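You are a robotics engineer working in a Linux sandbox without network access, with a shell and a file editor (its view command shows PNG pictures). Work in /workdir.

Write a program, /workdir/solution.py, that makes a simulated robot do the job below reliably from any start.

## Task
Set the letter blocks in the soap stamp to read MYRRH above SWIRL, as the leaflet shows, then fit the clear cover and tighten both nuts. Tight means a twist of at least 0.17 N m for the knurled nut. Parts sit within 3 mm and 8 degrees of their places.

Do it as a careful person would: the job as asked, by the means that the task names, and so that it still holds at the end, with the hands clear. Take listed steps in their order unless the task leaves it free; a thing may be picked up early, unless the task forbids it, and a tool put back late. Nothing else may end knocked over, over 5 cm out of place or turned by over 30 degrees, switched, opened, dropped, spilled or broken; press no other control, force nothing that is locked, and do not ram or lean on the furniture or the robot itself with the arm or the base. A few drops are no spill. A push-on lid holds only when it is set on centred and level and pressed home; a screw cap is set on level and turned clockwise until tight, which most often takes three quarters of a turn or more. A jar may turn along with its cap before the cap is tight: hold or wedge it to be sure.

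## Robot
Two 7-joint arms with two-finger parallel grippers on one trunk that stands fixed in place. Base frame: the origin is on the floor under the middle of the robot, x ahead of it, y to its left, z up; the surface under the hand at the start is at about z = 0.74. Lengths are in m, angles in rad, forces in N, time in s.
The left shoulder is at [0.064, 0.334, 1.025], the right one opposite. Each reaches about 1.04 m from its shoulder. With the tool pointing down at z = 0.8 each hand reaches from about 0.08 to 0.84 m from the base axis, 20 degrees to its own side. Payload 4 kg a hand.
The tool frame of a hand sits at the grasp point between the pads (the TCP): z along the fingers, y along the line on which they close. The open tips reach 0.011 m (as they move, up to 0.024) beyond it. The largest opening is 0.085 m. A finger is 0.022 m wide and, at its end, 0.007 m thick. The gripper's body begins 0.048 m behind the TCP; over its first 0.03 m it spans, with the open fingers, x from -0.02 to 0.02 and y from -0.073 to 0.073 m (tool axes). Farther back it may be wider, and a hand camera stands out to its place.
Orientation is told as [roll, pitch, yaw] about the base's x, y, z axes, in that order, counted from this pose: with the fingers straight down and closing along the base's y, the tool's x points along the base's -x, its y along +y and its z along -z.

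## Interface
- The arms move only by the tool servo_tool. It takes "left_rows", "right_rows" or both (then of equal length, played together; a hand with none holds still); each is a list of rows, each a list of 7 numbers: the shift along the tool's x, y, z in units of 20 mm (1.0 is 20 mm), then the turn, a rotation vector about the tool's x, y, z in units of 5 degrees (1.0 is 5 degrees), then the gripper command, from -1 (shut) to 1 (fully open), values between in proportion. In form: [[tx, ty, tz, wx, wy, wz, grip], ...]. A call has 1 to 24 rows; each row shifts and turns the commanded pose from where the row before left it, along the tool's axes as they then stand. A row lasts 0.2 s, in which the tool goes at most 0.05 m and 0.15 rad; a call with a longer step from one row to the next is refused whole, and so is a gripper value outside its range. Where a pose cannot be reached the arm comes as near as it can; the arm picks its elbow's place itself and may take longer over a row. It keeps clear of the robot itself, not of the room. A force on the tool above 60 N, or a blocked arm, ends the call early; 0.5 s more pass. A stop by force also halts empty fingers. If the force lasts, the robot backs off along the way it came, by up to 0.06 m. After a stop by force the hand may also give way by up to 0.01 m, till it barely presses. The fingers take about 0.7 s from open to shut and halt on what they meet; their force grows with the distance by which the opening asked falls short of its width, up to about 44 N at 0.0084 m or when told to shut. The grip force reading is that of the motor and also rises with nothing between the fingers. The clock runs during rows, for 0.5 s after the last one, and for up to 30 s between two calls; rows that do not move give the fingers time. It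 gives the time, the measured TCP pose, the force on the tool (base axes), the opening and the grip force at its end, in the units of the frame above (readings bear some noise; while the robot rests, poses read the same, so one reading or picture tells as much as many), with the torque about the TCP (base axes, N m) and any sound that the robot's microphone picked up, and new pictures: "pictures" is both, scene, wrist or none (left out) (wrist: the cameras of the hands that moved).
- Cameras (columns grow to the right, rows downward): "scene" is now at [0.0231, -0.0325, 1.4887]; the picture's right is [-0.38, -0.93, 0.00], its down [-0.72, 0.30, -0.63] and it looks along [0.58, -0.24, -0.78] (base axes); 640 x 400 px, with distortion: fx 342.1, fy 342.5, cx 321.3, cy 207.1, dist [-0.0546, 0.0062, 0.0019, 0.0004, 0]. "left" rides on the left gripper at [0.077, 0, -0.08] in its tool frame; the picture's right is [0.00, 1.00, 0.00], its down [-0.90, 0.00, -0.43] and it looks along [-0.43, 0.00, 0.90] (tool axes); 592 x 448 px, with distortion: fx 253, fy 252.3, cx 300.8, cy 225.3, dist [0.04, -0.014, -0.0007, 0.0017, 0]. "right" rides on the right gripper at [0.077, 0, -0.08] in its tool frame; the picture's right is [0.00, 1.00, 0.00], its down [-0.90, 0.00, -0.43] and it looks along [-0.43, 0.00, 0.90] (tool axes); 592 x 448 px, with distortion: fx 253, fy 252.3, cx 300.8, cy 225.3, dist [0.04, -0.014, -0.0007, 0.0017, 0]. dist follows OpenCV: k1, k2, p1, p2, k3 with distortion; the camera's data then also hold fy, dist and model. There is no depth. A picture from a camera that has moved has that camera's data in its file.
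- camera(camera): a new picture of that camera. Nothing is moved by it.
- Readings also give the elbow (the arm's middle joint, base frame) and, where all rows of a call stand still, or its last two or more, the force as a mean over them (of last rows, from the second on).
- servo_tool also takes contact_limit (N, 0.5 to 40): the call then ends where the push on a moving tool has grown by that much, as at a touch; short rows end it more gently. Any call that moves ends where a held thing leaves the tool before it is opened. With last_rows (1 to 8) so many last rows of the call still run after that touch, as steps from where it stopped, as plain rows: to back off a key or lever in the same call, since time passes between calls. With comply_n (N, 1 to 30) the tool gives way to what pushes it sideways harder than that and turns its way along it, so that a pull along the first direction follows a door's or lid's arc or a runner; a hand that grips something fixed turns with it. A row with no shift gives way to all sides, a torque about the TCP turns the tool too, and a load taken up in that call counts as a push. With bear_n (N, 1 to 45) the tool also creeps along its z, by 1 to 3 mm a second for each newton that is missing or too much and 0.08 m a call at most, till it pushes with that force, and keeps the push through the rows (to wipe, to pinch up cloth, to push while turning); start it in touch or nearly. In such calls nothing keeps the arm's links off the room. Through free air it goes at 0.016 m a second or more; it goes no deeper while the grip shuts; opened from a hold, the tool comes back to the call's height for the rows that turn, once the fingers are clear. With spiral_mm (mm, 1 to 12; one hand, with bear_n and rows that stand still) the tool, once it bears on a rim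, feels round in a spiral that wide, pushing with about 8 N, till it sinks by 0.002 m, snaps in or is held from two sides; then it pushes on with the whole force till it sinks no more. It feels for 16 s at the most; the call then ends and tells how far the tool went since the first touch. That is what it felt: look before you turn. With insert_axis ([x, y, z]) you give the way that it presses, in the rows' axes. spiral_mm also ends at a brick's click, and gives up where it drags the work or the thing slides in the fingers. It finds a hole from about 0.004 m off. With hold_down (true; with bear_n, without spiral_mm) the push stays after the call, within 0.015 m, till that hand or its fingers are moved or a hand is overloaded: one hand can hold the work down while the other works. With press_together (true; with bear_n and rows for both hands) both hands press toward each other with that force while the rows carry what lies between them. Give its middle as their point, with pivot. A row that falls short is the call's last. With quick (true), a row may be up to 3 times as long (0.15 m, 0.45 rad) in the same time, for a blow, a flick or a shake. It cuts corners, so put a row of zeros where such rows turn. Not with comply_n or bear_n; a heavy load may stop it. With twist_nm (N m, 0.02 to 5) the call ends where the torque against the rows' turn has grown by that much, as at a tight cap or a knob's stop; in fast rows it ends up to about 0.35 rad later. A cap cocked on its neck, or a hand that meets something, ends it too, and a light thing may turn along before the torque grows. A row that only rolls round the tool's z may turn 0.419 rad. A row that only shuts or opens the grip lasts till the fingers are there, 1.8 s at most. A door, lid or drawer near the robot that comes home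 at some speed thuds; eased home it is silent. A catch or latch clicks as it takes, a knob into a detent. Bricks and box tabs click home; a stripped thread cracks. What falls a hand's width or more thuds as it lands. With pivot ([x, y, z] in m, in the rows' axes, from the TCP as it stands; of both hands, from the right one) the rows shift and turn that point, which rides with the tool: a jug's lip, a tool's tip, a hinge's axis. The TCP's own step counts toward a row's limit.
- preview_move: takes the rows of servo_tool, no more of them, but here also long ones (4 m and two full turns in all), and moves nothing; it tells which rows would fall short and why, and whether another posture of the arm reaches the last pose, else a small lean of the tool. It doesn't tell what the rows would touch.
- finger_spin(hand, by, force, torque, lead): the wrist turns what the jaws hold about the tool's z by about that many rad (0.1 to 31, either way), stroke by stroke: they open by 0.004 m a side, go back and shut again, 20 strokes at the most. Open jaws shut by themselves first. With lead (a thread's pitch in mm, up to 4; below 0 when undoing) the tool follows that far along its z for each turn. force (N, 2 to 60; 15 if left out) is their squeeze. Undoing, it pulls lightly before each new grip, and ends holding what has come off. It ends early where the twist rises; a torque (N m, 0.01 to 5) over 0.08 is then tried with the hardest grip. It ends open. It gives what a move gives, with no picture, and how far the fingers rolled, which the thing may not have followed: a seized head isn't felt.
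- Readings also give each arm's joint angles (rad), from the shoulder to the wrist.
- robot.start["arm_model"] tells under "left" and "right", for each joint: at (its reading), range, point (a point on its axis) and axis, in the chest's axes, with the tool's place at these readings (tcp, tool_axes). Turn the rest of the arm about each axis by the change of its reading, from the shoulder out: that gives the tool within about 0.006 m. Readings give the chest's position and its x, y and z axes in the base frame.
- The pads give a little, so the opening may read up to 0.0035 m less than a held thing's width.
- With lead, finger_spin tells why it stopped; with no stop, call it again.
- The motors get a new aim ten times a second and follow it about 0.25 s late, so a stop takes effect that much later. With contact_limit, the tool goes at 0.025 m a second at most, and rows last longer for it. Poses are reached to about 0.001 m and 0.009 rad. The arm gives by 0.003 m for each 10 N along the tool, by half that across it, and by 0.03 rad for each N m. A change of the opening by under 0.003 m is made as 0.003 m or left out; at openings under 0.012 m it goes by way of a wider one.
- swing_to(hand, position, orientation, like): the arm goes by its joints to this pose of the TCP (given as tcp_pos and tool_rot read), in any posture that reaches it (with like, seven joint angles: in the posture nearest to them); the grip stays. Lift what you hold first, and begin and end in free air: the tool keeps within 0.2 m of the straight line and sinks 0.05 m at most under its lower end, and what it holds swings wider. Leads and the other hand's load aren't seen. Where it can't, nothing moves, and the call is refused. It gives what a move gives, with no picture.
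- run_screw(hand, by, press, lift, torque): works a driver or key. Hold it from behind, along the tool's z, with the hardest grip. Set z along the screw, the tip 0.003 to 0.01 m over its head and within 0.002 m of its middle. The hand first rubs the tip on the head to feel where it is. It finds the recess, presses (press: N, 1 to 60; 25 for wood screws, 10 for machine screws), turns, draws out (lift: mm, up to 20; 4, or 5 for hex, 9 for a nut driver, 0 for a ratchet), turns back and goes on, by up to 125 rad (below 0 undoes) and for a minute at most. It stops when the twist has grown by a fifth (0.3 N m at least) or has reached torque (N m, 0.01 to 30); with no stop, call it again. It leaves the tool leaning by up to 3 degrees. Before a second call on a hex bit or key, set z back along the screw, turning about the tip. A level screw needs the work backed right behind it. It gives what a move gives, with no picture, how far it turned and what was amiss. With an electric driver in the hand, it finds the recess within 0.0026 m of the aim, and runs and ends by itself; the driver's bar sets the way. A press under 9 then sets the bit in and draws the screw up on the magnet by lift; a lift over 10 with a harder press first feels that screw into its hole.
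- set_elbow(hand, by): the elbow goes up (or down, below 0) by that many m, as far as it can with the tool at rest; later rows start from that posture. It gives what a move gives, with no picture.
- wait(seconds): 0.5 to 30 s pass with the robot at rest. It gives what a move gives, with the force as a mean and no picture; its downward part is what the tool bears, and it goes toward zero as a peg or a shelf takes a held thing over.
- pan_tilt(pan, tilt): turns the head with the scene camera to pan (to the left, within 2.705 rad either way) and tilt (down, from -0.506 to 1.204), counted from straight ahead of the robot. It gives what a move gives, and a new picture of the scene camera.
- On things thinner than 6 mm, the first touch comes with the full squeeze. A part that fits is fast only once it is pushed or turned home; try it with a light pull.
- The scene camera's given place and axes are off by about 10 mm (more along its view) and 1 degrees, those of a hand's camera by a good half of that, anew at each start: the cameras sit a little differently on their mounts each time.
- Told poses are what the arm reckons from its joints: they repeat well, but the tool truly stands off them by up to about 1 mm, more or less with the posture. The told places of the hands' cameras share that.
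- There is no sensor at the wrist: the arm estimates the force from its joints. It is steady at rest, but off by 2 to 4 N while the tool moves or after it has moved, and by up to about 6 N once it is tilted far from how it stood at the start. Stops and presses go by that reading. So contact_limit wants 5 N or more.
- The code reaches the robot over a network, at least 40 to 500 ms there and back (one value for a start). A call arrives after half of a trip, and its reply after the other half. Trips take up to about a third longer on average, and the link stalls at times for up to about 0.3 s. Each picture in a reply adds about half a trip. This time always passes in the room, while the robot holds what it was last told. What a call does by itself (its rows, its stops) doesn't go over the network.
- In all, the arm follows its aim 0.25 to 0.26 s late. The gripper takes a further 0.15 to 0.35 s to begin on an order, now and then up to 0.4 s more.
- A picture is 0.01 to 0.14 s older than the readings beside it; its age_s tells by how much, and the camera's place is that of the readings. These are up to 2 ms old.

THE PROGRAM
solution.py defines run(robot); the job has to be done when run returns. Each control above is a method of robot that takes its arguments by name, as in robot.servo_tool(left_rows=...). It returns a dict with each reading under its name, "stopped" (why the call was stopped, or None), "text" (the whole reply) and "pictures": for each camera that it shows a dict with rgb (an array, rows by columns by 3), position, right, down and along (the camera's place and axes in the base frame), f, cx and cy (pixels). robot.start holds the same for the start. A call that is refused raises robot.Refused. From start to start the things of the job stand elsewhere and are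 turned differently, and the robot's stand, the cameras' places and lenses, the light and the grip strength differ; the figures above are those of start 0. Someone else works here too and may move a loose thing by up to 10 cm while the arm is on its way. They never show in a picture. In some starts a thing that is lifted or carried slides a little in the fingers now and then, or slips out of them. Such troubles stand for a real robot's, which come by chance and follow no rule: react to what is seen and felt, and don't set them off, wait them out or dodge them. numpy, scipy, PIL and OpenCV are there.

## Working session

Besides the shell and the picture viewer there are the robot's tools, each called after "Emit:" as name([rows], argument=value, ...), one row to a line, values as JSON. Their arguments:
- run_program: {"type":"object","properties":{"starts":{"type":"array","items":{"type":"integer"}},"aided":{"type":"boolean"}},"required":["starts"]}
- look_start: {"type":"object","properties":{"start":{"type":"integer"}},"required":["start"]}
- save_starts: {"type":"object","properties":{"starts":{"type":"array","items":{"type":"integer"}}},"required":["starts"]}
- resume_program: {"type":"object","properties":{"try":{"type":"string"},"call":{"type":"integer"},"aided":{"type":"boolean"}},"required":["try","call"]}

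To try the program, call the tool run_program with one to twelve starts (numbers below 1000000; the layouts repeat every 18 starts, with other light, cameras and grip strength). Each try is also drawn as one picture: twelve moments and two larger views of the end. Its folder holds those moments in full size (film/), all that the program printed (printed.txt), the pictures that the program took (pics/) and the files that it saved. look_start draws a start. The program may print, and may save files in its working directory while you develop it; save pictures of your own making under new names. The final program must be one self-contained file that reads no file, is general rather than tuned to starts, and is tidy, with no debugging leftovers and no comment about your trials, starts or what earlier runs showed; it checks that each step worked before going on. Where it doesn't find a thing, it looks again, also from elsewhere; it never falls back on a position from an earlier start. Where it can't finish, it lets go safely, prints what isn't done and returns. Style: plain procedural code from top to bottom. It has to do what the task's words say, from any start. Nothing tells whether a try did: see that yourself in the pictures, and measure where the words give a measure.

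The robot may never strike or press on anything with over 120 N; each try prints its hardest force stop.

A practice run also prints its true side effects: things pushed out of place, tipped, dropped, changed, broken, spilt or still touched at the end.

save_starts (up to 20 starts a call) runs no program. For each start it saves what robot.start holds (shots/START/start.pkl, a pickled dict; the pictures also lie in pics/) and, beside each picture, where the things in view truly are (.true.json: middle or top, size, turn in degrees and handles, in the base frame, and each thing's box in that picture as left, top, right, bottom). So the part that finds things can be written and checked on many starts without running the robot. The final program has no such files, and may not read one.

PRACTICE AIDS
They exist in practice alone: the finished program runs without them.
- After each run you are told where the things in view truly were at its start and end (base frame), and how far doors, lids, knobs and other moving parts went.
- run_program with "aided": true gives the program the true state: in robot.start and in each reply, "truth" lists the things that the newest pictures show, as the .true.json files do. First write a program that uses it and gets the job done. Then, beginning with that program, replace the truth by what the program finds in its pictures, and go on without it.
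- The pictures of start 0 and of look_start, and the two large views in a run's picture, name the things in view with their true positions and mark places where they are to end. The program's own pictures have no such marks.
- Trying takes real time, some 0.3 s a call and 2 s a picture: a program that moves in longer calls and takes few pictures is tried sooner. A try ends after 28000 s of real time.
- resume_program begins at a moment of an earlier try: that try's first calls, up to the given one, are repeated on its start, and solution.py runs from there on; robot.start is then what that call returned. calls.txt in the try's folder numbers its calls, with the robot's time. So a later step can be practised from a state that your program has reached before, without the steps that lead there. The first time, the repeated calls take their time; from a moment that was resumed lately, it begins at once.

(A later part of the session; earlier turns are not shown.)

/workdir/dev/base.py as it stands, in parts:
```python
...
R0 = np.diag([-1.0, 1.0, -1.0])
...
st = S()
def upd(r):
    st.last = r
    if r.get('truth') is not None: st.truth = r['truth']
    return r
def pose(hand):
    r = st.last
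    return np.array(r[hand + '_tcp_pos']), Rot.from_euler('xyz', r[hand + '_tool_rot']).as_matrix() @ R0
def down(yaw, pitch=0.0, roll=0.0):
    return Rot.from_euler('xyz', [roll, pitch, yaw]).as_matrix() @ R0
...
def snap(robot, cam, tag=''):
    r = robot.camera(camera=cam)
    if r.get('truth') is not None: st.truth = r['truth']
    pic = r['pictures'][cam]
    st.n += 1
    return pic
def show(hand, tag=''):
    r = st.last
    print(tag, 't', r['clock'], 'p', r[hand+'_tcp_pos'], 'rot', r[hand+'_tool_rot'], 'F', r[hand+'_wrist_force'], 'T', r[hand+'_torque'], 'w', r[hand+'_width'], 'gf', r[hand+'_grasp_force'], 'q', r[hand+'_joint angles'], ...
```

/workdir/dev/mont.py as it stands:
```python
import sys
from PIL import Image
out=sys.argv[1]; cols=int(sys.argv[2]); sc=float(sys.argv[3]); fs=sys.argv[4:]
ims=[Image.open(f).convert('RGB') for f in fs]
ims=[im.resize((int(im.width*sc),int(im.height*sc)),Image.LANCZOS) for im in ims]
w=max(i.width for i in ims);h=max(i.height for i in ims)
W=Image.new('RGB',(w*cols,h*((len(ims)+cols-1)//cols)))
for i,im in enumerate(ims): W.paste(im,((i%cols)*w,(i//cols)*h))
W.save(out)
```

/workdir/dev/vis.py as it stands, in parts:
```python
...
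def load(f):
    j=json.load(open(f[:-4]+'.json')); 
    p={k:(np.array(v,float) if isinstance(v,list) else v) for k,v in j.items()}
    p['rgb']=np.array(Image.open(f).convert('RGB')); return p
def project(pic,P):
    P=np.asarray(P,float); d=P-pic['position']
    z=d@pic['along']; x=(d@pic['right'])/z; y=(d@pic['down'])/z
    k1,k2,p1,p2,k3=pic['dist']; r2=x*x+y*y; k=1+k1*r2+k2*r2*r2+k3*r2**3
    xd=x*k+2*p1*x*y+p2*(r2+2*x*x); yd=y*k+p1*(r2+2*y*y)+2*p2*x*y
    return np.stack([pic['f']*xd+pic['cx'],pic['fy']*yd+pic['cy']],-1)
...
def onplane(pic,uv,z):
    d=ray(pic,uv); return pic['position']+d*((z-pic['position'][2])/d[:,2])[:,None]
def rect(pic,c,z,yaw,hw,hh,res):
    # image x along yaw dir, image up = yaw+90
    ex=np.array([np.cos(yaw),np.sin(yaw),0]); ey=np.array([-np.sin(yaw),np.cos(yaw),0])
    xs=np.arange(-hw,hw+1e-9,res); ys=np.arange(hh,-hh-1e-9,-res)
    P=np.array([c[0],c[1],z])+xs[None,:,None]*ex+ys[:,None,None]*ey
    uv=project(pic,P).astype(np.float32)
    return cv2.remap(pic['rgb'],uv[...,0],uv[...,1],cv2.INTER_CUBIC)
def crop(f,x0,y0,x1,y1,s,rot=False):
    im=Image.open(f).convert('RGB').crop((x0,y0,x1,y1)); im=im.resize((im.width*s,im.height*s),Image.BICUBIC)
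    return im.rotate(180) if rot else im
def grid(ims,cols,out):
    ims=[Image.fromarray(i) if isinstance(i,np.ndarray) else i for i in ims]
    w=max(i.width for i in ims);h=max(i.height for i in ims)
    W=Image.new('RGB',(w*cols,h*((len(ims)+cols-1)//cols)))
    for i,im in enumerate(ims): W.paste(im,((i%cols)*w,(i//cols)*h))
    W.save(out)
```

```bash
cd /workdir && head -80 runs/004_start0/printed.txt | cut -c1-220; ls runs/004_start0/pics/*.png | tr '\n' ' '
```

```text
 t 5.1 p [0.5074, -0.2617, 0.8682] rot [-0.003, 0.0, 0.0] F [-0.8, -0.1, 0.2] T [-0.13, -0.02, 0.0] w 0.0853 gf 0.1 q [0.628, 0.621, 0.728, 1.77, -0.494, 0.942, -2.834] stop None
 t 7.5 p [0.5482, -0.2617, 0.8209] rot [0.005, 0.428, 0.007] F [1.0, 1.2, 0.5] T [-0.29, 0.05, 0.09] w 0.0853 gf 0.1 q [0.386, 1.033, 0.63, 1.14, -0.494, 1.559, -2.913] stop None
 t 11.0 p [0.4979, -0.2363, 0.8402] rot [0.002, 0.002, 1.199] F [0.7, -0.1, 0.0] T [-0.04, 0.14, -0.07] w 0.0853 gf 0.0 q [0.464, 0.597, 0.377, 1.806, -0.291, 0.796, -1.883] stop None
 t 13.5 p [0.5096, -0.2065, 0.821] rot [0.0, 0.429, 1.195] F [1.4, 0.6, 0.2] T [-0.17, 0.21, -0.15] w 0.0853 gf 0.0 q [0.747, 0.885, 0.534, 1.449, -0.089, 1.176, -2.229] stop None
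 t 16.4 p [0.4823, -0.2752, 0.86] rot [-0.005, -0.345, 1.199] F [-0.5, -0.8, 0.0] T [0.05, 0.01, -0.15] w 0.0853 gf 0.0 q [-0.141, 0.475, -0.037, 2.005, -0.548, 0.637, -1.393] stop None
 t 20.5 p [0.4709, -0.2555, 0.8685] rot [-0.007, -0.004, 2.775] F [-0.1, 0.8, 0.5] T [-0.14, -0.19, -0.11] w 0.0853 gf 0.0 q [0.04, 0.489, -0.182, 1.866, 0.106, 0.796, -0.642] stop None
 t 23.1 p [0.4319, -0.2402, 0.8206] rot [-0.005, 0.426, 2.765] F [1.3, -0.1, -0.8] T [-0.04, 0.23, -0.08] w 0.0853 gf 0.1 q [0.946, 0.513, 0.609, 2.375, 0.552, 0.033, -1.368] stop None
 t 27.2 p [0.4773, -0.2882, 0.8396] rot [0.005, -0.007, -1.927] F [1.0, 1.0, -0.5] T [-0.25, 0.19, -0.16] w 0.0853 gf 0.0 q [-0.428, 0.693, -0.805, 1.876, 0.663, 0.862, 0.497] stop None
 t 29.5 p [0.4945, -0.2491, 0.8603] rot [-0.005, -0.349, -1.939] F [-0.8, 1.0, 0.5] T [-0.26, -0.08, 0.06] w 0.0853 gf 0.1 q [-0.026, 0.791, -0.66, 1.566, 0.686, 1.309, 0.34] stop None
STOP stopped in row 6 (right hand): the arm was blocked (upper arm on something outside); the commanded pose is now the measured one
 t 33.3 p [0.4784, -0.3004, 0.8228] rot [0.002, 0.338, -1.915] F [-1.2, -1.3, 0.3] T [0.07, -0.14, -0.05] w 0.0853 gf 0.1 q [-0.808, 0.812, -0.972, 2.002, 0.611, 0.578, 0.768] stop stopped in row 6 (right hand): the arm 
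 t 42.9 p [0.4997, -0.3005, 0.8499] rot [-0.002, 0.002, 0.501] F [0.5, 0.1, 0.2] T [-0.12, 0.16, -0.01] w 0.0853 gf 0.0 q [0.197, 0.552, 0.19, 1.817, -0.138, 0.787, -2.578] stop None
clock: 42.9
left_tcp_pos: [0.3783, 0.2989, 1.0504]
left_tool_rot: [-0.002, 0.0, 0.001]
left_wrist_force: [0.7, 1.9, -0.1]
left_torque: [-0.26, -0.02, 0.06]
left_width: 0.0853
left_grasp_force: 0.1
left_joint angles: [0.323, 0.035, 0.243, 1.812, -0.01, 1.295, 3.061]
left_elbow: [0.0769, 0.3301, 1.4449]
right_tcp_pos: [0.4997, -0.3005, 0.8499]
right_tool_rot: [-0.002, 0.002, 0.501]
right_wrist_force: [0.5, 0.1, 0.2]
right_torque: [-0.12, 0.16, -0.01]
right_width: 0.0853
right_grasp_force: 0.0
right_joint angles: [0.197, 0.552, 0.19, 1.817, -0.138, 0.787, -2.578]
right_elbow: [0.2792, -0.2919, 1.3819]
right joints allow a turn about the tool's z of: [1.396, -6.283]
chest position: [-0.0, 0.0001, 1.0249]
chest axes: [[1.0, 0.0, 0.0], [0.0, 1.0, 0.0], [0.0, 0.0, 1.0]]
head pan, tilt: [-0.389, 0.892]
hardest press of base, trunk or arm so far: 32 N
stops so far: 1
0 0.0 [-0.05  0.09 -0.1 ] [ 0.   -0.   -0.06] [0.4, 0.1, 0.2] 44.1
0 0.3 [0. 0. 0.] [0. 0. 0.] [0.5, 0.0, 0.1] 45.3
0 0.3 [0. 0. 0.] [0. 0. 0.] [0.4, 0.1, 0.2] 46.4
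0 0.3 [0. 0. 0.] [0. 0. 0.] [0.5, 0.1, 0.1] 47.6
0 0.3 [1.02 0.22 0.  ] [0. 0. 0.] [1.1, 0.2, -0.8] 48.8
0 -0.3 [-0.32  0.17  0.3 ] [0. 0. 0.] [1.4, 0.3, -1.0] 50.0
0 -0.3 [-0.09 -0.05 -0.1 ] [0. 0. 0.] [1.4, 0.2, -0.9] 51.1
0 -0.3 [-1.11 -0.27  0.1 ] [-0.11  0.   -0.  ] [1.0, 0.6, -0.2] 52.3
0 -0.3 [ 0.23 -0.21 -0.3 ] [ 0.11 -0.    0.  ] [0.7, 1.0, -0.2] 53.5
0 1 [0.09 0.05 0.  ] [0. 0. 0.] [0.7, 0.9, -0.2] 54.6
0 -1 [0. 0. 0.] [0. 0. 0.] [0.8, 1.0, -0.2] 55.8
0 3 [ 2.82  0.06 -0.19] [0. 0. 0.] [0.8, 1.0, 0.4] 57.0
0 -3 [-2.56  0.3   0.09] [-0.11  0.   -0.  ] [-0.4, 0.2, 0.8] 58.1
1 0.0 [-0.13 -0.18 -0.1 ] [ 0.11 -0.    0.  ] [-0.4, 0.1, 0.8] 59.3
1 0.3 [0. 0. 0.] [0. 0. 0.] [-0.4, 0.2, 0.8] 60.5
1 0.3 [-0.55  0.38  0.2 ] [0. 0. 0.] [0.9, 0.5, -0.2] 62.0
1 0.3 [ 0.36 -0.03 -0.2 ] [0. 0. 0.] [0.6, 0.7, 0.0] 63.2
1 0.3 [-0.   0.   0.1] [0. 0. 0.] [0.7, 0.7, -0.1] 64.3
1 -0.3 [0. 0. 0.] [0. 0. 0.] [0.6, 0.8, 0.0] 65.5
1 -0.3 [0. 0. 0.] [0. 0. 0.] [0.6, 0.7, -0.1] 66.7
1 -0.3 [0. 0. 0.] [0. 0. 0.] [0.7, 0.7, -0.1] 67.9
1 -0.3 [0. 0. 0.] [0. 0. 0.] [0.6, 0.8, 0.0] 69.0
1 1 [0. 0. 0.] [0. 0. 0.] [0.7, 0.6, 0.0] 70.2
1 -1 [0. 0. 0.] [0. 0. 0.] [0.7, 0.7, 0.1] 71.4
1 3 [-0.41  2.4   0.09] [0. 0. 0.] [0.8, 0.6, 0.1] 72.5
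1 -3 [ 0.43 -3.07  0.21] [-0.11  0.   -0.  ] [1.2, 2.1, -0.4] 73.7
2 0.0 [-0.1   0.18 -0.  ] [ 0.11 -0.    0.  ] [1.3, 2.1, -0.5] 74.9
2 0.3 [ 0.05 -0.09  1.1 ] [0. 0. 0.] [1.3, 1.5, -0.1] 76.0
2 0.3 [ 0.09  0.05 -0.1 ] [0. 0. 0.] [1.3, 1.5, -0.2] 77.2
2 0.3 [0. 0. 0.] [0. 0. 0.] [1.3, 1.5, -0.2] 78.4
2 0.3 [0. 0. 0.] [0. 0. 0.] [1.4, 1.5, -0.1] 79.6
2 -0.3 [0. 0. 0.] [0. 0. 0.] [1.3, 1.6, -0.1] 80.7
2 -0.3 [0. 0. 0.] [0. 0. 0.] [1.3, 1.5, -0.2] 81.9
2 -0.3 [0. 0. 0.] [0. 0. 0.] [1.3, 1.6, -0.2] 83.1
2 -0.3 [-0.08 -0.27 -1.1 ] [0. 0. 0.] [0.7, 1.2, -0.8] 84.3
2 1 [-0.1   0.18  1.1 ] [-0.11  0.   -0.  ] [0.0, 1.3, -0.7] 85.4
2 -1 [-0.09 -0.05 -0.2 ] [ 0.11 -0.    0.  ] [-0.1, 1.3, -0.6] 86.6
2 3 [0.44 0.02 2.3 ] [-0.11  0.   -0.  ] [0.2, 0.6, -0.4] 87.8
2 -3 [-0.14  0.26 -3.2 ] [0. 0. 0.] [1.2, 0.4, -0.1] 89.0
yaw 0.3 [-0.22 -0.01 -0.2 ] [0.11 0.   0.46]
yaw 0.3 [ 0.05 -0.09  0.  ] [0. 0. 0.]
yaw 0.3 [0. 0. 0.] [-0.    0.    0.46]
yaw -0.3 [0. 0. 0.] [0. 0. 0.]
yaw -0.3 [0. 0. 0.] [-0.06 -0.   -0.46]
yaw -0.3 [0. 0. 0.] [0. 0. 0.]
runs/004_start0/pics/000_left.png runs/004_start0/pics/000_right.png runs/004_start0/pics/000_scene.png runs/004_start0/pics/004_right.png runs/004_start0/pics/006_right.png runs/004_start0/pics/009_right.png runs/004_start0/pics/011_right.png runs/004_start0/pics/014_right.png runs/004_start0/pics/016_right.png runs/004_start0/pics/019_right.png runs/004_start0/pics/021_right.png runs/004_start0/pics/024_right.png runs/004_start0/pics/026_right.png runs/004_start0/pics/091_right.png runs/004_start0/pics/095_right.png runs/004_start0/pics/098_right.png runs/004_start0/pics/104_scene.png runs/004_start0/pics/105_scene.png runs/004_start0/pics/106_scene.png runs/004_start0/pics/107_scene.png 
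```

```bash
cd /workdir && P=runs/004_start0/pics; python3 dev/mont.py dev/m.png 2 1 $P/104_scene.png $P/105_scene.png $P/106_scene.png $P/107_scene.png; python3 dev/mont.py dev/m2.png 4 0.75 $P/004_right.png $P/006_right.png $P/009_right.png $P/011_right.png $P/014_right.png $P/016_right.png $P/019_right.png $P/021_right.png $P/024_right.png $P/091_right.png $P/095_right.png $P/098_right.png
```

```text
(no output)
```

View /workdir/dev/m.png

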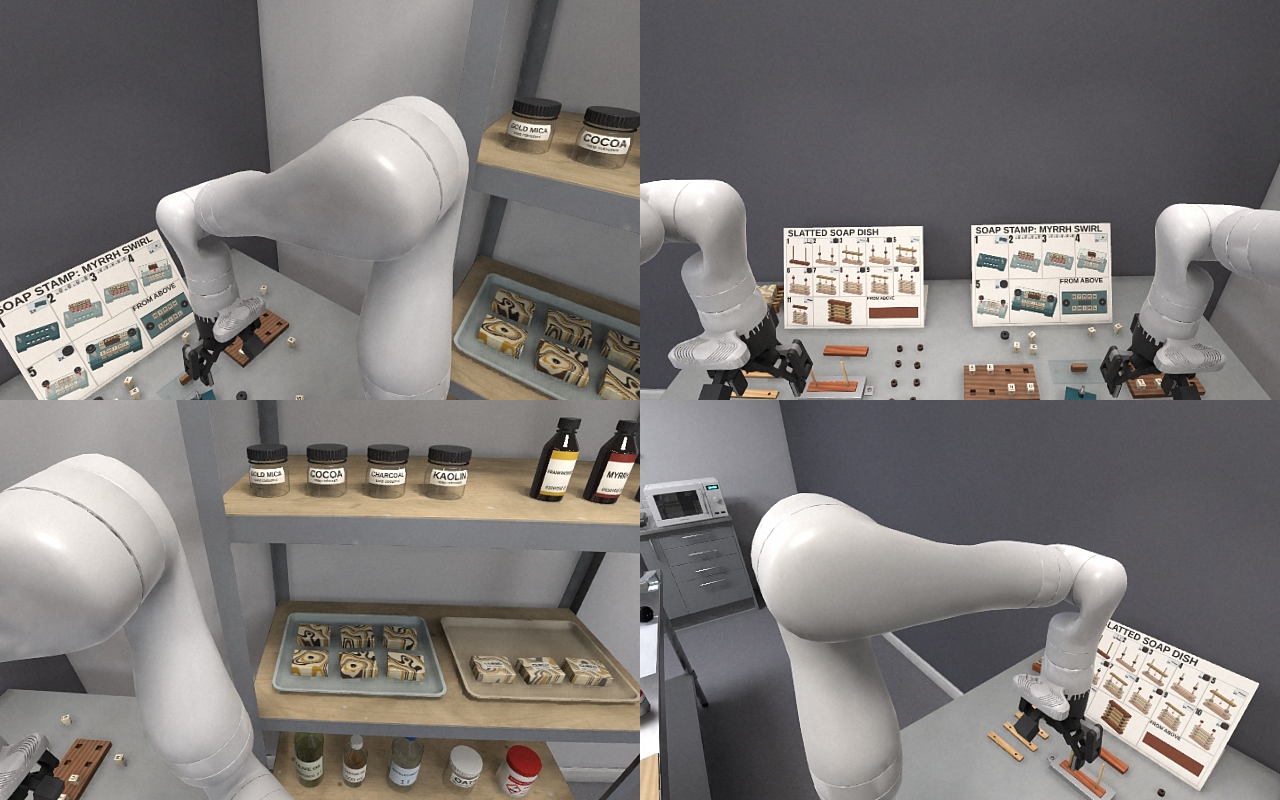

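View /workdir/dev/m2.png

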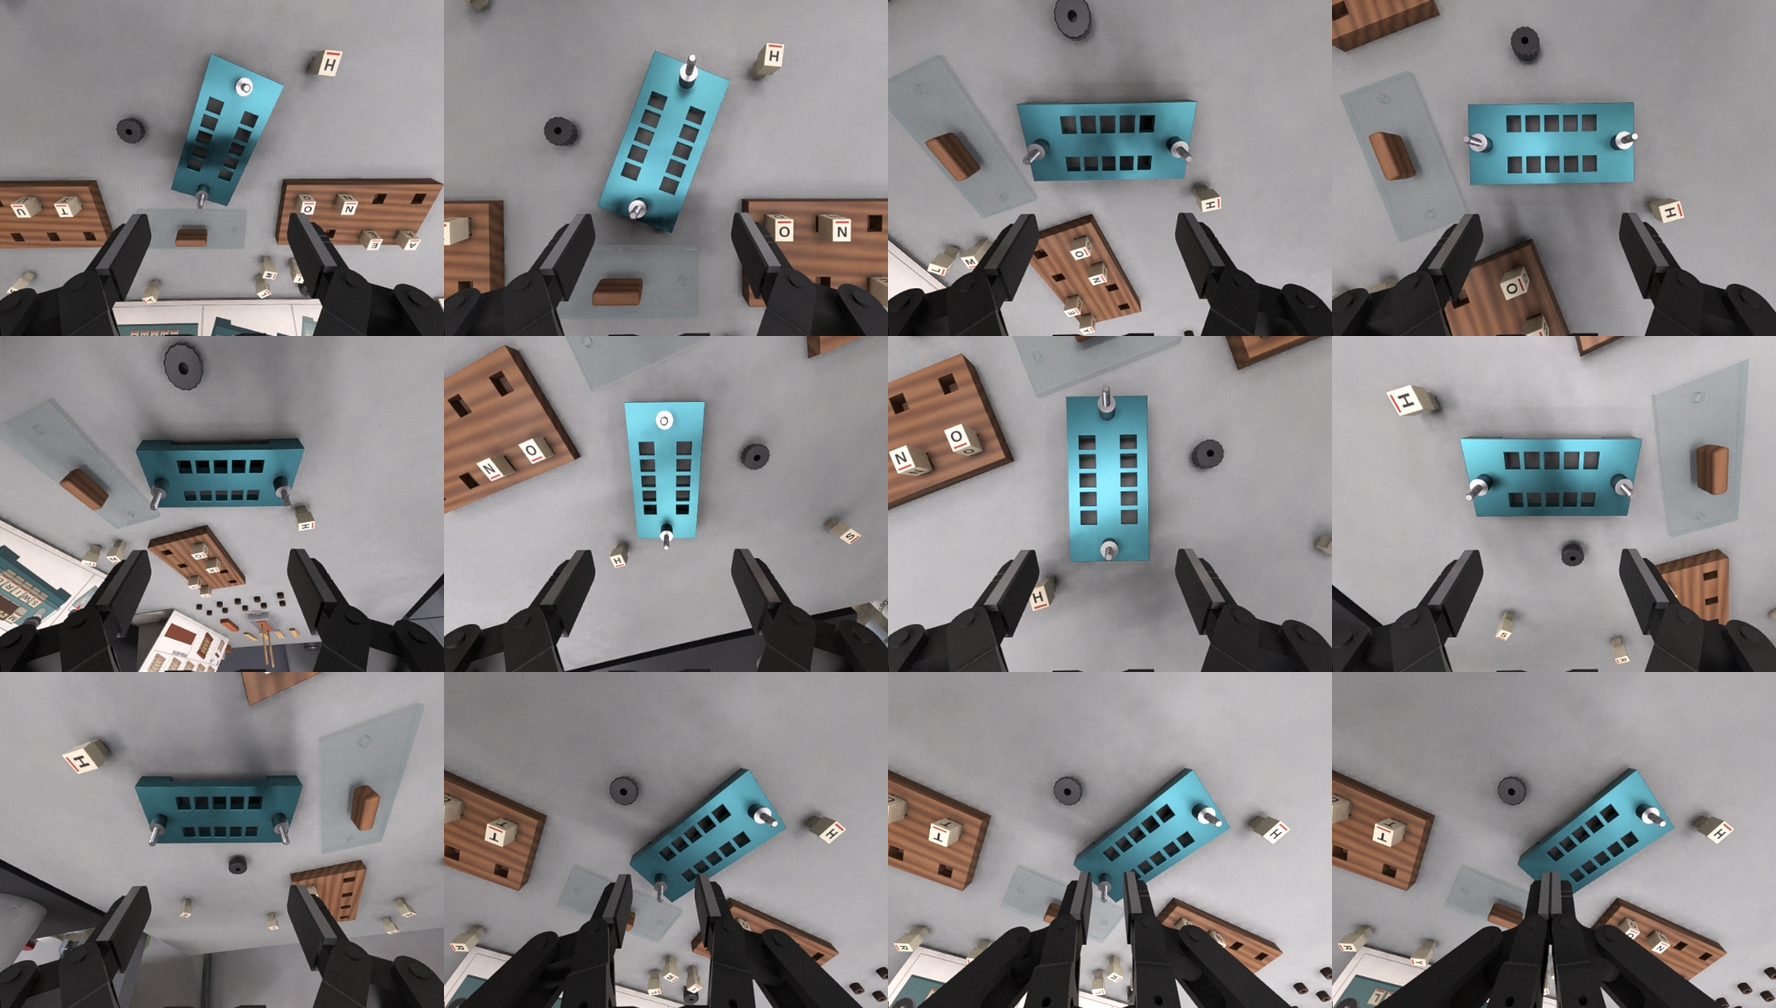

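View /workdir/runs/004_start0/film.png

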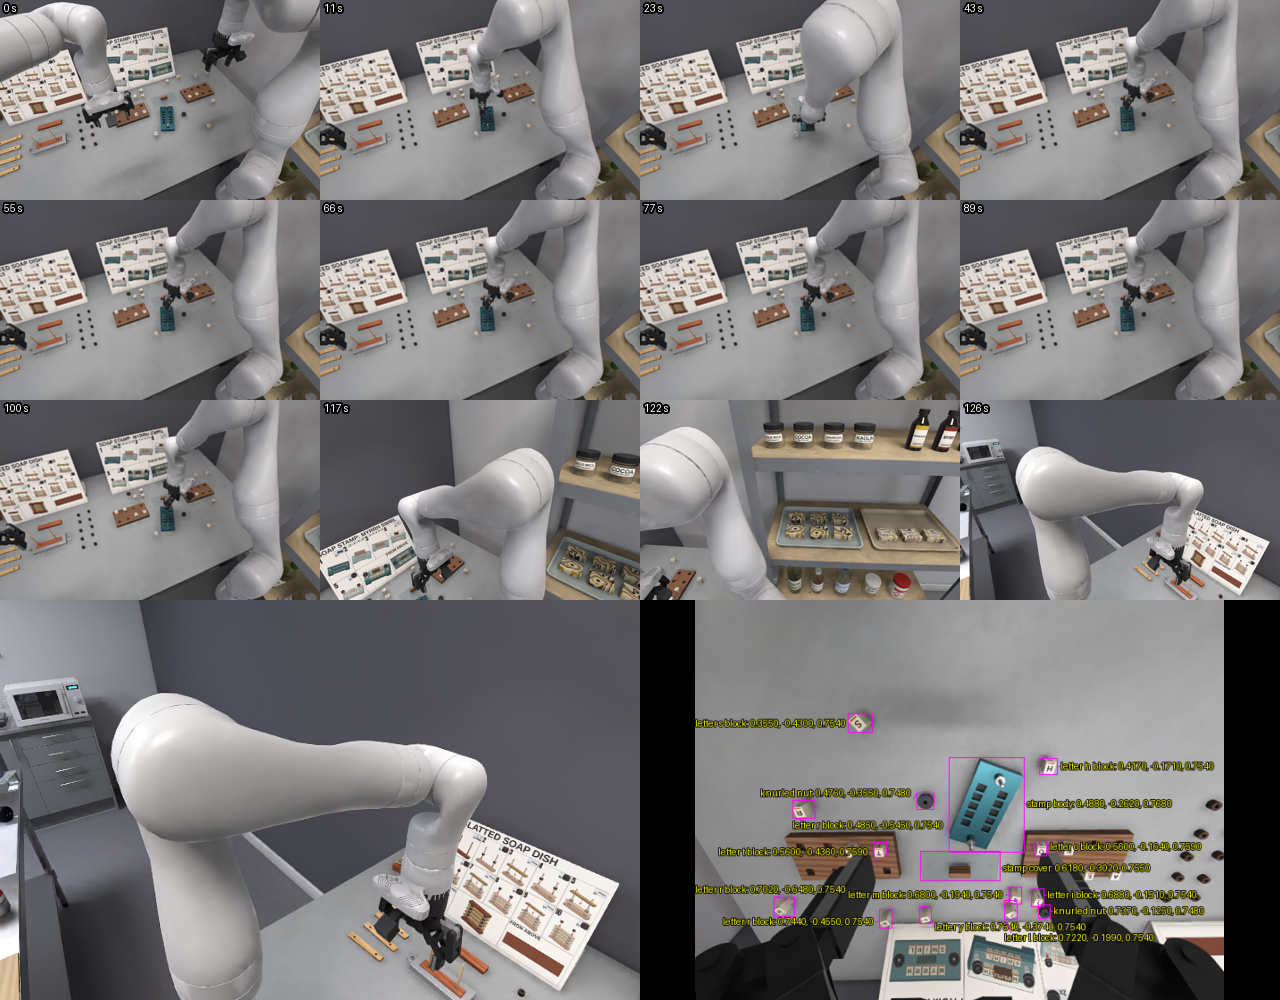

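```bash
cd /workdir/dev && python3 -c "
from vis import *
ims=[Image.open(f'../shots/{s}/pics/000_right.png').convert('RGB').crop((150,110,592,330)) for s in range(18)]
grid(ims,4,'m.png')
import pickle
for s in range(18):
    d=pickle.load(open(f'../shots/{s}/start.pkl','rb'));p=d['pictures']['right']
    print(s,p['f'],p['fy'],p['cx'],p['cy'],p['dist'],np.median(p['rgb'][50:150,200:400].reshape(-1,3),0))
"
```

```text
0 253.0 252.3 300.8 225.3 [ 0.04   -0.014  -0.0007  0.0017  0.    ] [125. 123. 124.]
1 253.0 252.3 300.8 225.3 [ 0.04   -0.014  -0.0007  0.0017  0.    ] [164. 161. 159.]
2 253.0 252.3 300.8 225.3 [ 0.04   -0.014  -0.0007  0.0017  0.    ] [152. 152. 149.]
3 253.0 252.3 300.8 225.3 [ 0.04   -0.014  -0.0007  0.0017  0.    ] [125. 125. 119.]
4 253.0 252.3 300.8 225.3 [ 0.04   -0.014  -0.0007  0.0017  0.    ] [142. 138. 135.]
5 253.0 252.3 300.8 225.3 [ 0.04   -0.014  -0.0007  0.0017  0.    ] [143. 134. 124.]
6 253.0 252.3 300.8 225.3 [ 0.04   -0.014  -0.0007  0.0017  0.    ] [100. 102.  98.]
7 253.0 252.3 300.8 225.3 [ 0.04   -0.014  -0.0007  0.0017  0.    ] [136. 130. 127.]
8 253.0 252.3 300.8 225.3 [ 0.04   -0.014  -0.0007  0.0017  0.    ] [156. 150. 143.]
9 253.0 252.3 300.8 225.3 [ 0.04   -0.014  -0.0007  0.0017  0.    ] [148. 143. 135.]
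10 253.0 252.3 300.8 225.3 [ 0.04   -0.014  -0.0007  0.0017  0.    ] [119. 117. 113.]
11 253.0 252.3 300.8 225.3 [ 0.04   -0.014  -0.0007  0.0017  0.    ] [146. 144. 140.]
12 253.0 252.3 300.8 225.3 [ 0.04   -0.014  -0.0007  0.0017  0.    ] [156. 146. 137.]
13 253.0 252.3 300.8 225.3 [ 0.04   -0.014  -0.0007  0.0017  0.    ] [128. 125. 122.]
14 253.0 252.3 300.8 225.3 [ 0.04   -0.014  -0.0007  0.0017  0.    ] [144. 141. 143.]
15 253.0 252.3 300.8 225.3 [ 0.04   -0.014  -0.0007  0.0017  0.    ] [121. 113. 107.]
16 253.0 252.3 300.8 225.3 [ 0.04   -0.014  -0.0007  0.0017  0.    ] [135. 128. 121.]
17 253.0 252.3 300.8 225.3 [ 0.04   -0.014  -0.0007  0.0017  0.    ] [135. 129. 122.]
```

View /workdir/dev/m.png

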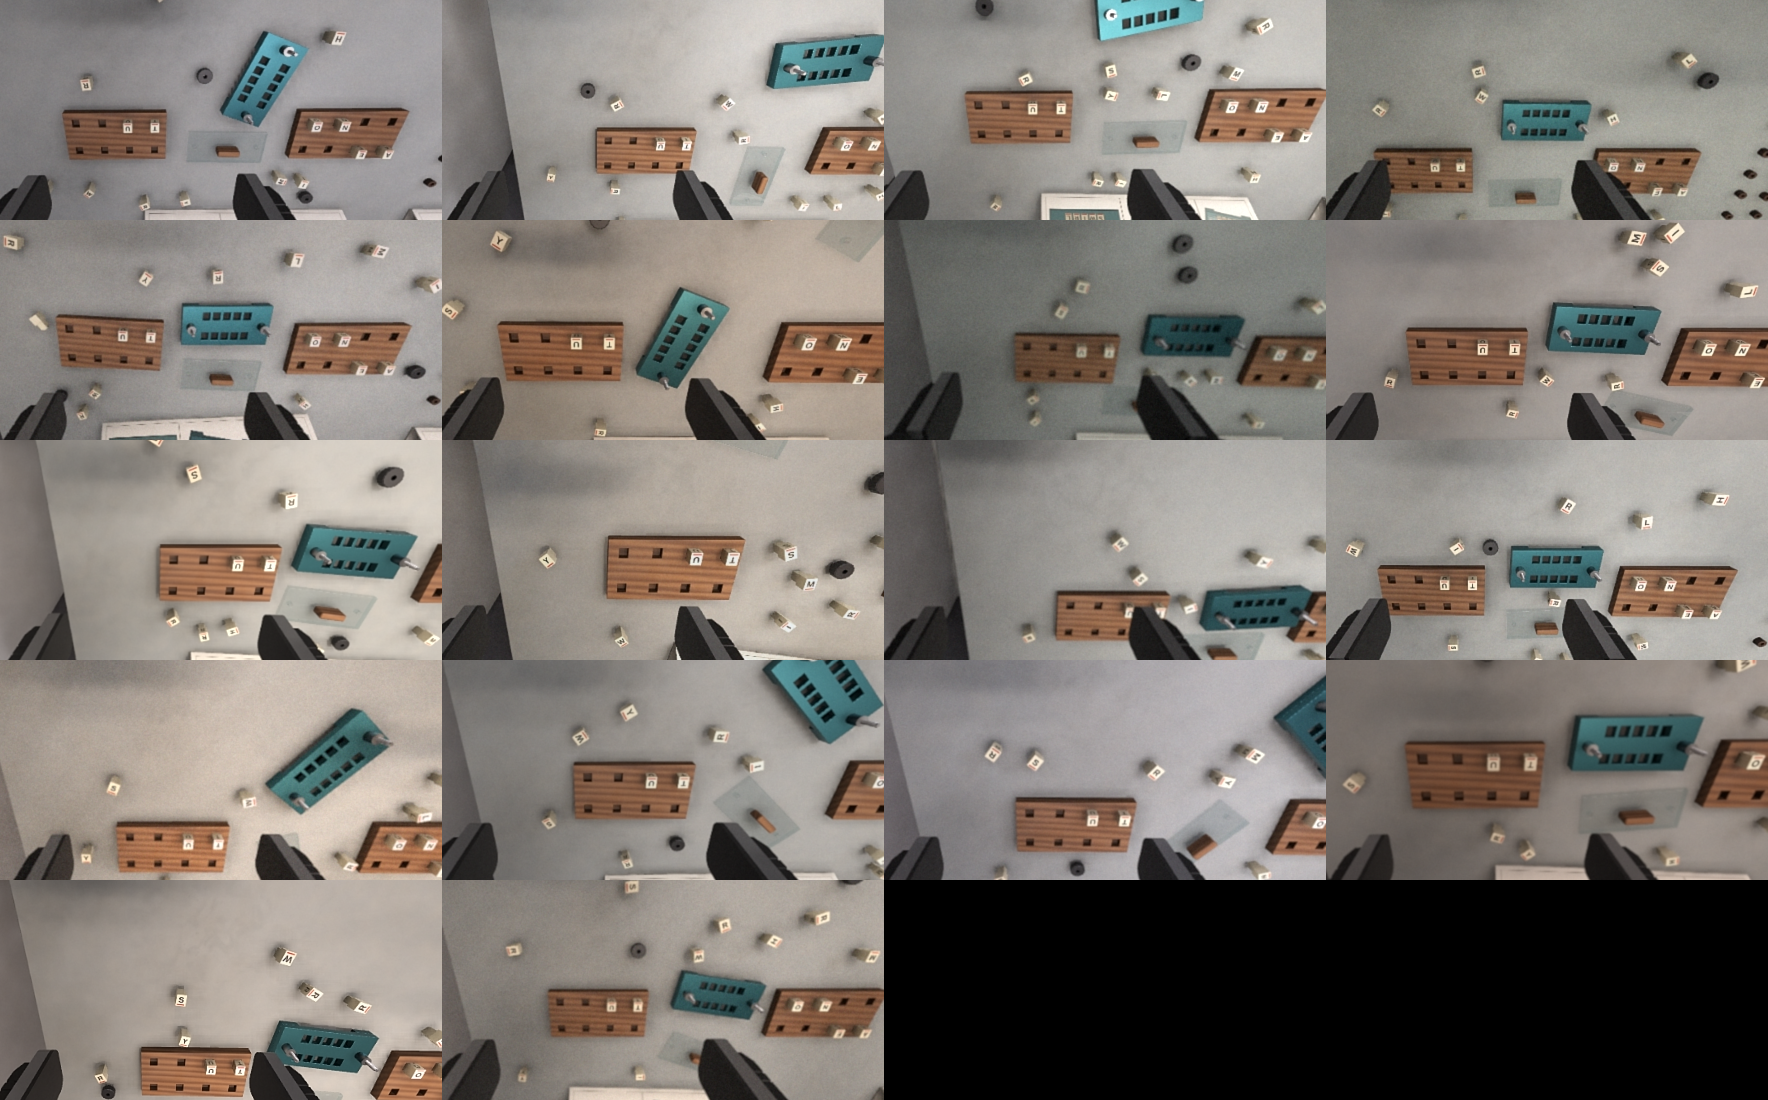

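```bash
cd /workdir/dev && cat > cal0.py <<'E'
from vis import *
from scipy.spatial.transform import Rotation as Rot
from scipy.optimize import least_squares
from scipy.ndimage import map_coordinates
P='../runs/004_start0/pics/'
pics=[load(P+f'{n:03d}_right.png') for n in (4,6,9,11,14,16,19,21,24,26)]
def fix(pic,c):
    A=np.stack([pic['right'],pic['down'],pic['along']],1)
    u,_,vt=np.linalg.svd(A);A=u@vt
    q=dict(pic); q['position']=pic['position']+A@c[:3]*1e-3; B=A@Rot.from_rotvec(c[3:6]*1e-3).as_matrix()
    q['right'],q['down'],q['along']=B.T
    if len(c)>6: q['f']=pic['f']*(1+c[6]*1e-3); q['fy']=pic['fy']*(1+c[6]*1e-3)
    return q
def holes(pic):
    rgb=pic['rgb'].astype(float); t=((rgb[...,1]+rgb[...,2])/2-rgb[...,0])
    t=cv2.GaussianBlur(t,(0,0),0.7)
    return t
if __name__=='__main__':
    ims=[rect(p,[0.488,-0.262],0.756,np.radians(-21),0.08,0.045,0.0003) for p in pics[:9]]
    grid(ims,3,'m.png')
E
python3 cal0.py
```

```text
(no output)
```

View /workdir/dev/m.png

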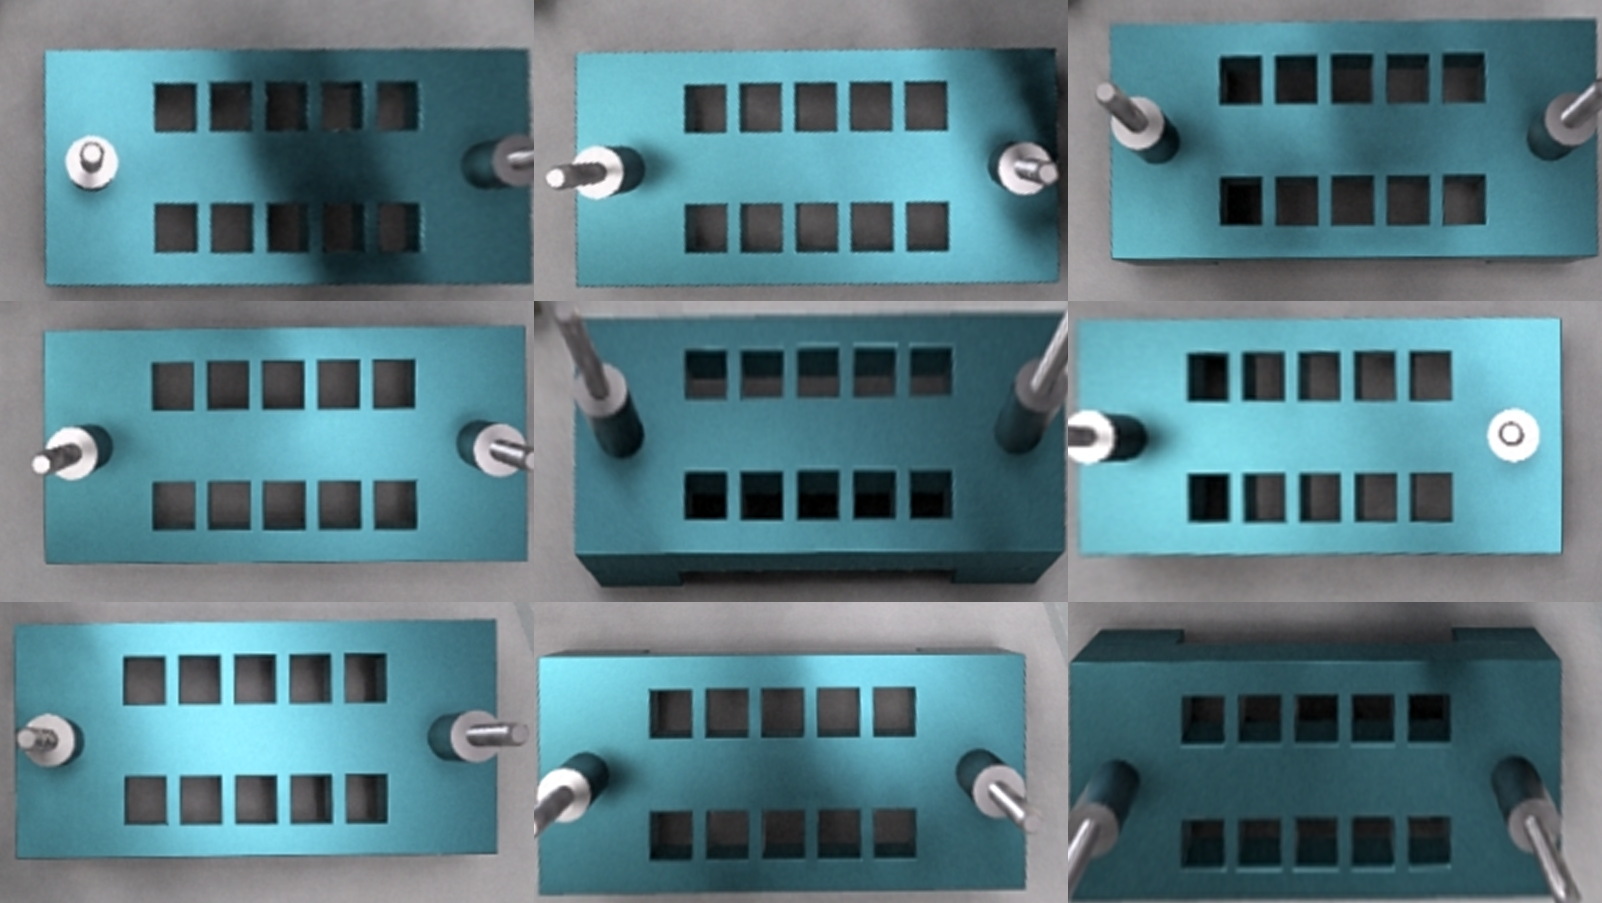

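```bash
cd /workdir/dev && cat > cal1.py <<'E'
from cal0 import *
def model(g):
    pitch,ry,hx,hy,L,W,ox,oy=g
    pts=[];nrm=[];tag=[]
    def box(cx,cy,ax,ay,sgn,n,m,t):
        for s in (-1,1):
            for u in np.linspace(-.7,.7,n): pts.append((cx+s*ax,cy+u*ay));nrm.append((s*sgn,0));tag.append(t)
            for u in np.linspace(-.7,.7,m): pts.append((cx+u*ax,cy+s*ay));nrm.append((0,s*sgn));tag.append(t)
    for r in (1,-1):
        for i in range(5): box((i-2)*pitch,r*ry,hx/2,hy/2,1,4,4,0)
    box(ox,oy,L/2,W/2,-1,12,20,1)
    return np.array(pts),np.array(nrm,float),np.array(tag)
def world(p,b):
    c,s=np.cos(b[3]),np.sin(b[3])
    return np.stack([b[0]+c*p[...,0]-s*p[...,1],b[1]+s*p[...,0]+c*p[...,1],b[2]+0*p[...,0]],-1)*1e-3
def measure(pic,t,b,g,rng):
    p,n,tag=model(g); s=np.linspace(-rng,rng,int(rng*20)+1)
    uv=project(pic,world(p[:,None]+s[None,:,None]*n[:,None],b))
    v=map_coordinates(t,[uv[...,1],uv[...,0]],order=3,mode='nearest')
    d=np.gradient(v,axis=1); k=d.argmax(1); ok=(k>0)&(k<len(s)-1)&(d.max(1)>0.5)
    k=np.clip(k,1,len(s)-2);i=np.arange(len(p)); a,bb,c=d[i,k-1],d[i,k],d[i,k+1]
    off=s[k]+0.1*0.5*(a-c)/(a-2*bb+c-1e-9)
    return project(pic,world(p+off[:,None]*n,b)),ok
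def resid(pic,uv,b,g):
    p,n,tag=model(g); Q=onplane(pic,uv,b[2]*1e-3)*1e3
    c,s=np.cos(b[3]),np.sin(b[3]); d=Q[:,:2]-b[:2]; q=np.stack([c*d[:,0]+s*d[:,1],-s*d[:,0]+c*d[:,1]],1)
    return ((q-p)*n).sum(1)
g=np.array([16.5,18,12.6,14.6,144,70,0,0.]); 
T=[holes(p) for p in pics]
obs=[]
for pic,t in zip(pics,T):
    b=np.array([488,-262,756,np.radians(-21)])
    m=(t>12).astype(np.uint8); R=rect({**pic,'rgb':m*255},[0.488,-0.262],0.756,b[3],0.1,0.06,0.0005).astype(np.float32)
    tp=np.ones((141,289),np.float32)
    for r in (1,-1):
        for i in range(5): cv2.rectangle(tp,(int(144+(i-2)*33-12),int(70+r*36-14)),(int(144+(i-2)*33+12),int(70+r*36+14)),0,-1)
    tp=np.pad(tp,6); Rt=rect({**pic,'rgb':t.astype(np.float32)},[0.488,-0.262],0.756,b[3],0.1,0.06,0.0005)
    mm=cv2.matchTemplate(np.minimum(Rt,30),tp,cv2.TM_CCOEFF_NORMED); y,x=np.unravel_index(mm.argmax(),mm.shape)
    dx=(x+150-200)*.5; dy=-(y+76-120)*.5; b[:2]=world(np.array([dx,dy]),b)[:2]*1e3
    for rng in (2.5,2,1.2):
        uv,ok=measure(pic,t,b,g,rng)
        b=least_squares(lambda b:resid(pic,uv,b,g)[ok],b,loss='cauchy',f_scale=0.3,x_scale=[1,1,1,.01]).x
    obs.append((uv,ok)); print(np.round(b[:3],2),np.degrees(b[3]).round(2),ok.sum(),np.std(resid(pic,uv,b,g)[ok]).round(3))
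def full(x):
    gg=x[10:18]
    return np.concatenate([resid(fix(p,x[4:10]),uv,x[:4],gg)[ok] for p,(uv,ok) in zip(pics,obs)])
x=np.r_[488,-262,756,np.radians(-21),np.zeros(6),g]
r=least_squares(full,x,loss='soft_l1',f_scale=0.3,x_scale='jac');x=r.x
print('body',x[:4].round(3),'cam',x[4:10].round(2),'geom',x[10:].round(3),np.std(r.fun))
g=x[10:18]
for rep in range(2):
  bs=[]
  for i,(pic,t) in enumerate(zip(pics,T)):
    q=fix(pic,x[4:10]); b=x[:4].copy()
    for rng in (1.5,1.0):
        uv,ok=measure(q,t,b,g,rng)
        b=least_squares(lambda b:resid(q,uv,b,g)[ok],b,loss='cauchy',f_scale=0.2,x_scale=[1,1,1,.01]).x
    obs[i]=(uv,ok); bs.append(b)
    if rep: print(np.round(b[:3]-x[:3],2),np.degrees(b[3]-x[3]).round(2),ok.sum(),np.median(np.abs(resid(q,uv,b,g)[ok])).round(3))
  r=least_squares(full,x,loss='soft_l1',f_scale=0.3,x_scale='jac');x=r.x;g=x[10:18]
  print('body',x[:4].round(3),'cam',x[4:10].round(2),'geom',x[10:].round(3),np.std(r.fun))
np.save('cal004.npy',x)
E
python3 cal1.py
```

```text
[ 491.26 -268.77  757.55] -20.76 219 0.203
[ 490.52 -268.36  756.41] -20.47 220 0.104
[ 493.73 -261.41  757.91] -20.56 217 0.163
[ 493.45 -262.    756.53] -20.54 220 0.149
[ 493.87 -260.95  758.62] -20.62 217 0.27
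[ 485.77 -256.48  757.58] -20.72 221 0.152
[ 486.18 -257.07  756.37] -20.47 221 0.118
[ 480.89 -265.26  758.1 ] -20.59 218 0.172
[ 480.86 -265.12  759.4 ] -20.7 213 0.307
[ 481.2  -265.02  756.37] -20.53 222 0.159
body [ 4.87280e+02 -2.63250e+02  7.58881e+02 -3.65000e-01] cam [ 3.38 -4.49 -1.49 -6.39  9.58  7.84] geom [1.64170e+01 1.78870e+01 1.23080e+01 1.42500e+01 1.42912e+02 6.94660e+01
 5.70000e-02 8.70000e-02] 0.1812768215048919
body [ 4.87279e+02 -2.63250e+02  7.58880e+02 -3.65000e-01] cam [ 3.37 -4.49 -1.51 -6.43  9.63  7.94] geom [1.64180e+01 1.78880e+01 1.23110e+01 1.42500e+01 1.42922e+02 6.94720e+01
 5.90000e-02 8.70000e-02] 0.17959577292643644
[-0.03  0.   -0.02] -0.01 219 0.095
[-0.13  0.06 -0.04] 0.02 220 0.069
[ 0.04 -0.06  0.03] 0.03 217 0.057
[0.05 0.04 0.01] -0.0 220 0.059
[-0.17  0.2  -0.29] -0.01 216 0.109
[0.16 0.12 0.04] 0.01 221 0.07
[ 0.03  0.09 -0.08] 0.04 221 0.061
[-0.04 -0.07  0.14] 0.0 218 0.077
[ 0.17 -0.04  0.22] -0.09 213 0.149
[ 0.01 -0.06 -0.33] -0.0 222 0.065
body [ 4.87279e+02 -2.63250e+02  7.58880e+02 -3.65000e-01] cam [ 3.37 -4.49 -1.51 -6.43  9.63  7.94] geom [1.64180e+01 1.78880e+01 1.23110e+01 1.42500e+01 1.42923e+02 6.94720e+01
 5.90000e-02 8.60000e-02] 0.179600887138492
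```

```bash
cd /workdir && cat >> dev/base.py <<'E'
def fk(hand, q):
    m = st.model[hand]; R = np.eye(3); t = np.zeros(3); pts = []; axs = []
    for a, p, d in zip(np.array(m['axis']), np.array(m['point']), np.asarray(q) - m['at']):
        pts.append(R @ p + t + st.chest); axs.append(R @ a)
        Q = Rot.from_rotvec(a / np.linalg.norm(a) * d).as_matrix()
        t = t + R @ (p - Q @ p); R = R @ Q
    return R @ m['tcp'] + t + st.chest, R @ np.array(m['tool_axes']).T, np.array(pts), np.array(axs)
def ik(hand, p, R, q3):
    side = 1 if hand == 'right' else -1
    w = np.array(p) - 0.3095 * R[:, 2] - [0.06, -0.33 * side, 1.025]
    d = np.linalg.norm(w)
    if d > 0.732: return None
    q4 = np.pi - np.arccos(np.clip((0.4208**2 + 0.3143**2 - d*d) / (2*0.4208*0.3143), -1, 1))
    q2 = np.arccos(w[2]/d) - np.arctan2(0.3143*np.sin(q4), 0.4208 + 0.3143*np.cos(q4))
    q = np.array([side*np.arctan2(w[1], w[0]), q2, 0, q4, 0, max(0.3, np.pi-q2-q4), 0])
    _, Rq, _, axs = fk(hand, q)
    q[6] = Rot.from_matrix(R @ Rq.T).as_rotvec() @ axs[6]
    for i in range(60):
        P, Rq, pts, axs = fk(hand, q)
        e = np.r_[p - P, Rot.from_matrix(R @ Rq.T).as_rotvec(), q3 - q[2]]
        if np.abs(e).max() < 1e-5: break
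        J = np.zeros((7, 7)); J[:3] = np.cross(axs, P - pts).T; J[3:6] = axs.T; J[6, 2] = 1
        dq = np.linalg.solve(J.T @ J + 1e-6*np.eye(7), J.T @ e)
        q += dq * min(1, 0.3 / np.abs(dq).max())
    else: return None
    q = (q + np.pi) % (2*np.pi) - np.pi
    rg = np.array(st.model[hand]['range'])
    if (q < rg[:, 0] + 0.03).any() or (q > rg[:, 1] - 0.03).any(): return None
    return q
def swing(robot, hand, p, R, q3s=(0.3, 0.6, 0.0, 0.9)):
    for q3 in q3s:
        q = ik(hand, np.array(p, float), R, q3)
        if q is not None: break
    else:
        print('NO IK', p); return None
    t0 = st.last['clock']
    try:
        r = upd(robot.swing_to(hand=hand, position=[float(v) for v in p], orientation=[float(v) for v in Rot.from_matrix(R @ R0).as_euler('xyz')], like=[float(v) for v in q]))
    except robot.Refused as e:
        print('REFUSED', e); return None
    print('swing', np.round(q, 3), 'dq', np.round(np.array(r[hand+'_joint angles']) - q, 3), 'dp', np.round((pose(hand)[0]-p)*1e3, 1), 'dt', round(r['clock']-t0, 1), r['stopped'])
    return r
_init = init
def init(robot):
    _init(robot); st.model = robot.start['arm_model']; st.chest = np.array(robot.start['chest position'])
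E
cat > dev/e3.py <<'E'
def look_at(robot, hand, tgt, dist, yaw, pitch, off=0.0, **kw):
    R = down(yaw, pitch)
    along = R @ np.array([-0.43, 0, 0.903]); dn = R @ np.array([-0.903, 0, -0.43])
    d = along*np.cos(off) - dn*np.sin(off)
    p = np.array(tgt) - d*dist - R @ np.array([0.077, 0, -0.08])
    assert p[2] > 0.77, p
    if swing(robot, hand, p, R, **kw): return snap(robot, hand)
def run(robot):
    init(robot)
    swing(robot, 'left', [0.38, 0.3, 1.05], down(-0.6))
    # room
    for p, yaw, pitch in [([0.55,-0.35,1.05], -2.3, -0.9), ([0.45,-0.25,1.05], -1.9, -0.9), ([0.55,-0.35,1.05], -1.3, -0.6), ([0.6,-0.35,1.0], -0.5, -0.3), ([0.6,-0.25,1.0], 0.5, -0.3)]:
        if swing(robot, 'right', p, down(yaw, pitch)): snap(robot, 'right')
    # gripper outline seen by the left hand
    swing(robot, 'left', [0.45, -0.02, 0.98], down(-1.57, -1.1))
    for yaw, g in [(0.0, -0.3), (1.57, -0.3), (1.57, 0.0), (1.57, -0.58), (1.57, 1), (3.14, -0.58)]:
        swing(robot, 'right', [0.45, -0.22, 0.86], down(yaw), q3s=(0.0,0.3))
        upd(robot.servo_tool(right_rows=[[0,0,0,0,0,0,g]])); snap(robot, 'left'); show('right')
    upd(robot.servo_tool(right_rows=[[0,0,0,0,0,0,1]]))
    swing(robot, 'left', [0.38, 0.3, 1.05], down(-0.6))
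    # block S and nut from the side
    for tgt in ([0.485,-0.545,0.755],):
      for yaw, pitch, dist, off in [(0.09,0,0.12,0.0),(0.09,0,0.15,-0.45),(1.66,0,0.15,-0.45),(1.66,-0.25,0.17,-0.4),(3.23,0,0.15,-0.45),(0.09,0.43,0.15,0)]:
        try: look_at(robot, 'right', tgt, dist, yaw, pitch, off)
        except AssertionError as e: print('low', e)
E
cat dev/base.py dev/e3.py > solution.py
```

```text
(no output)
```

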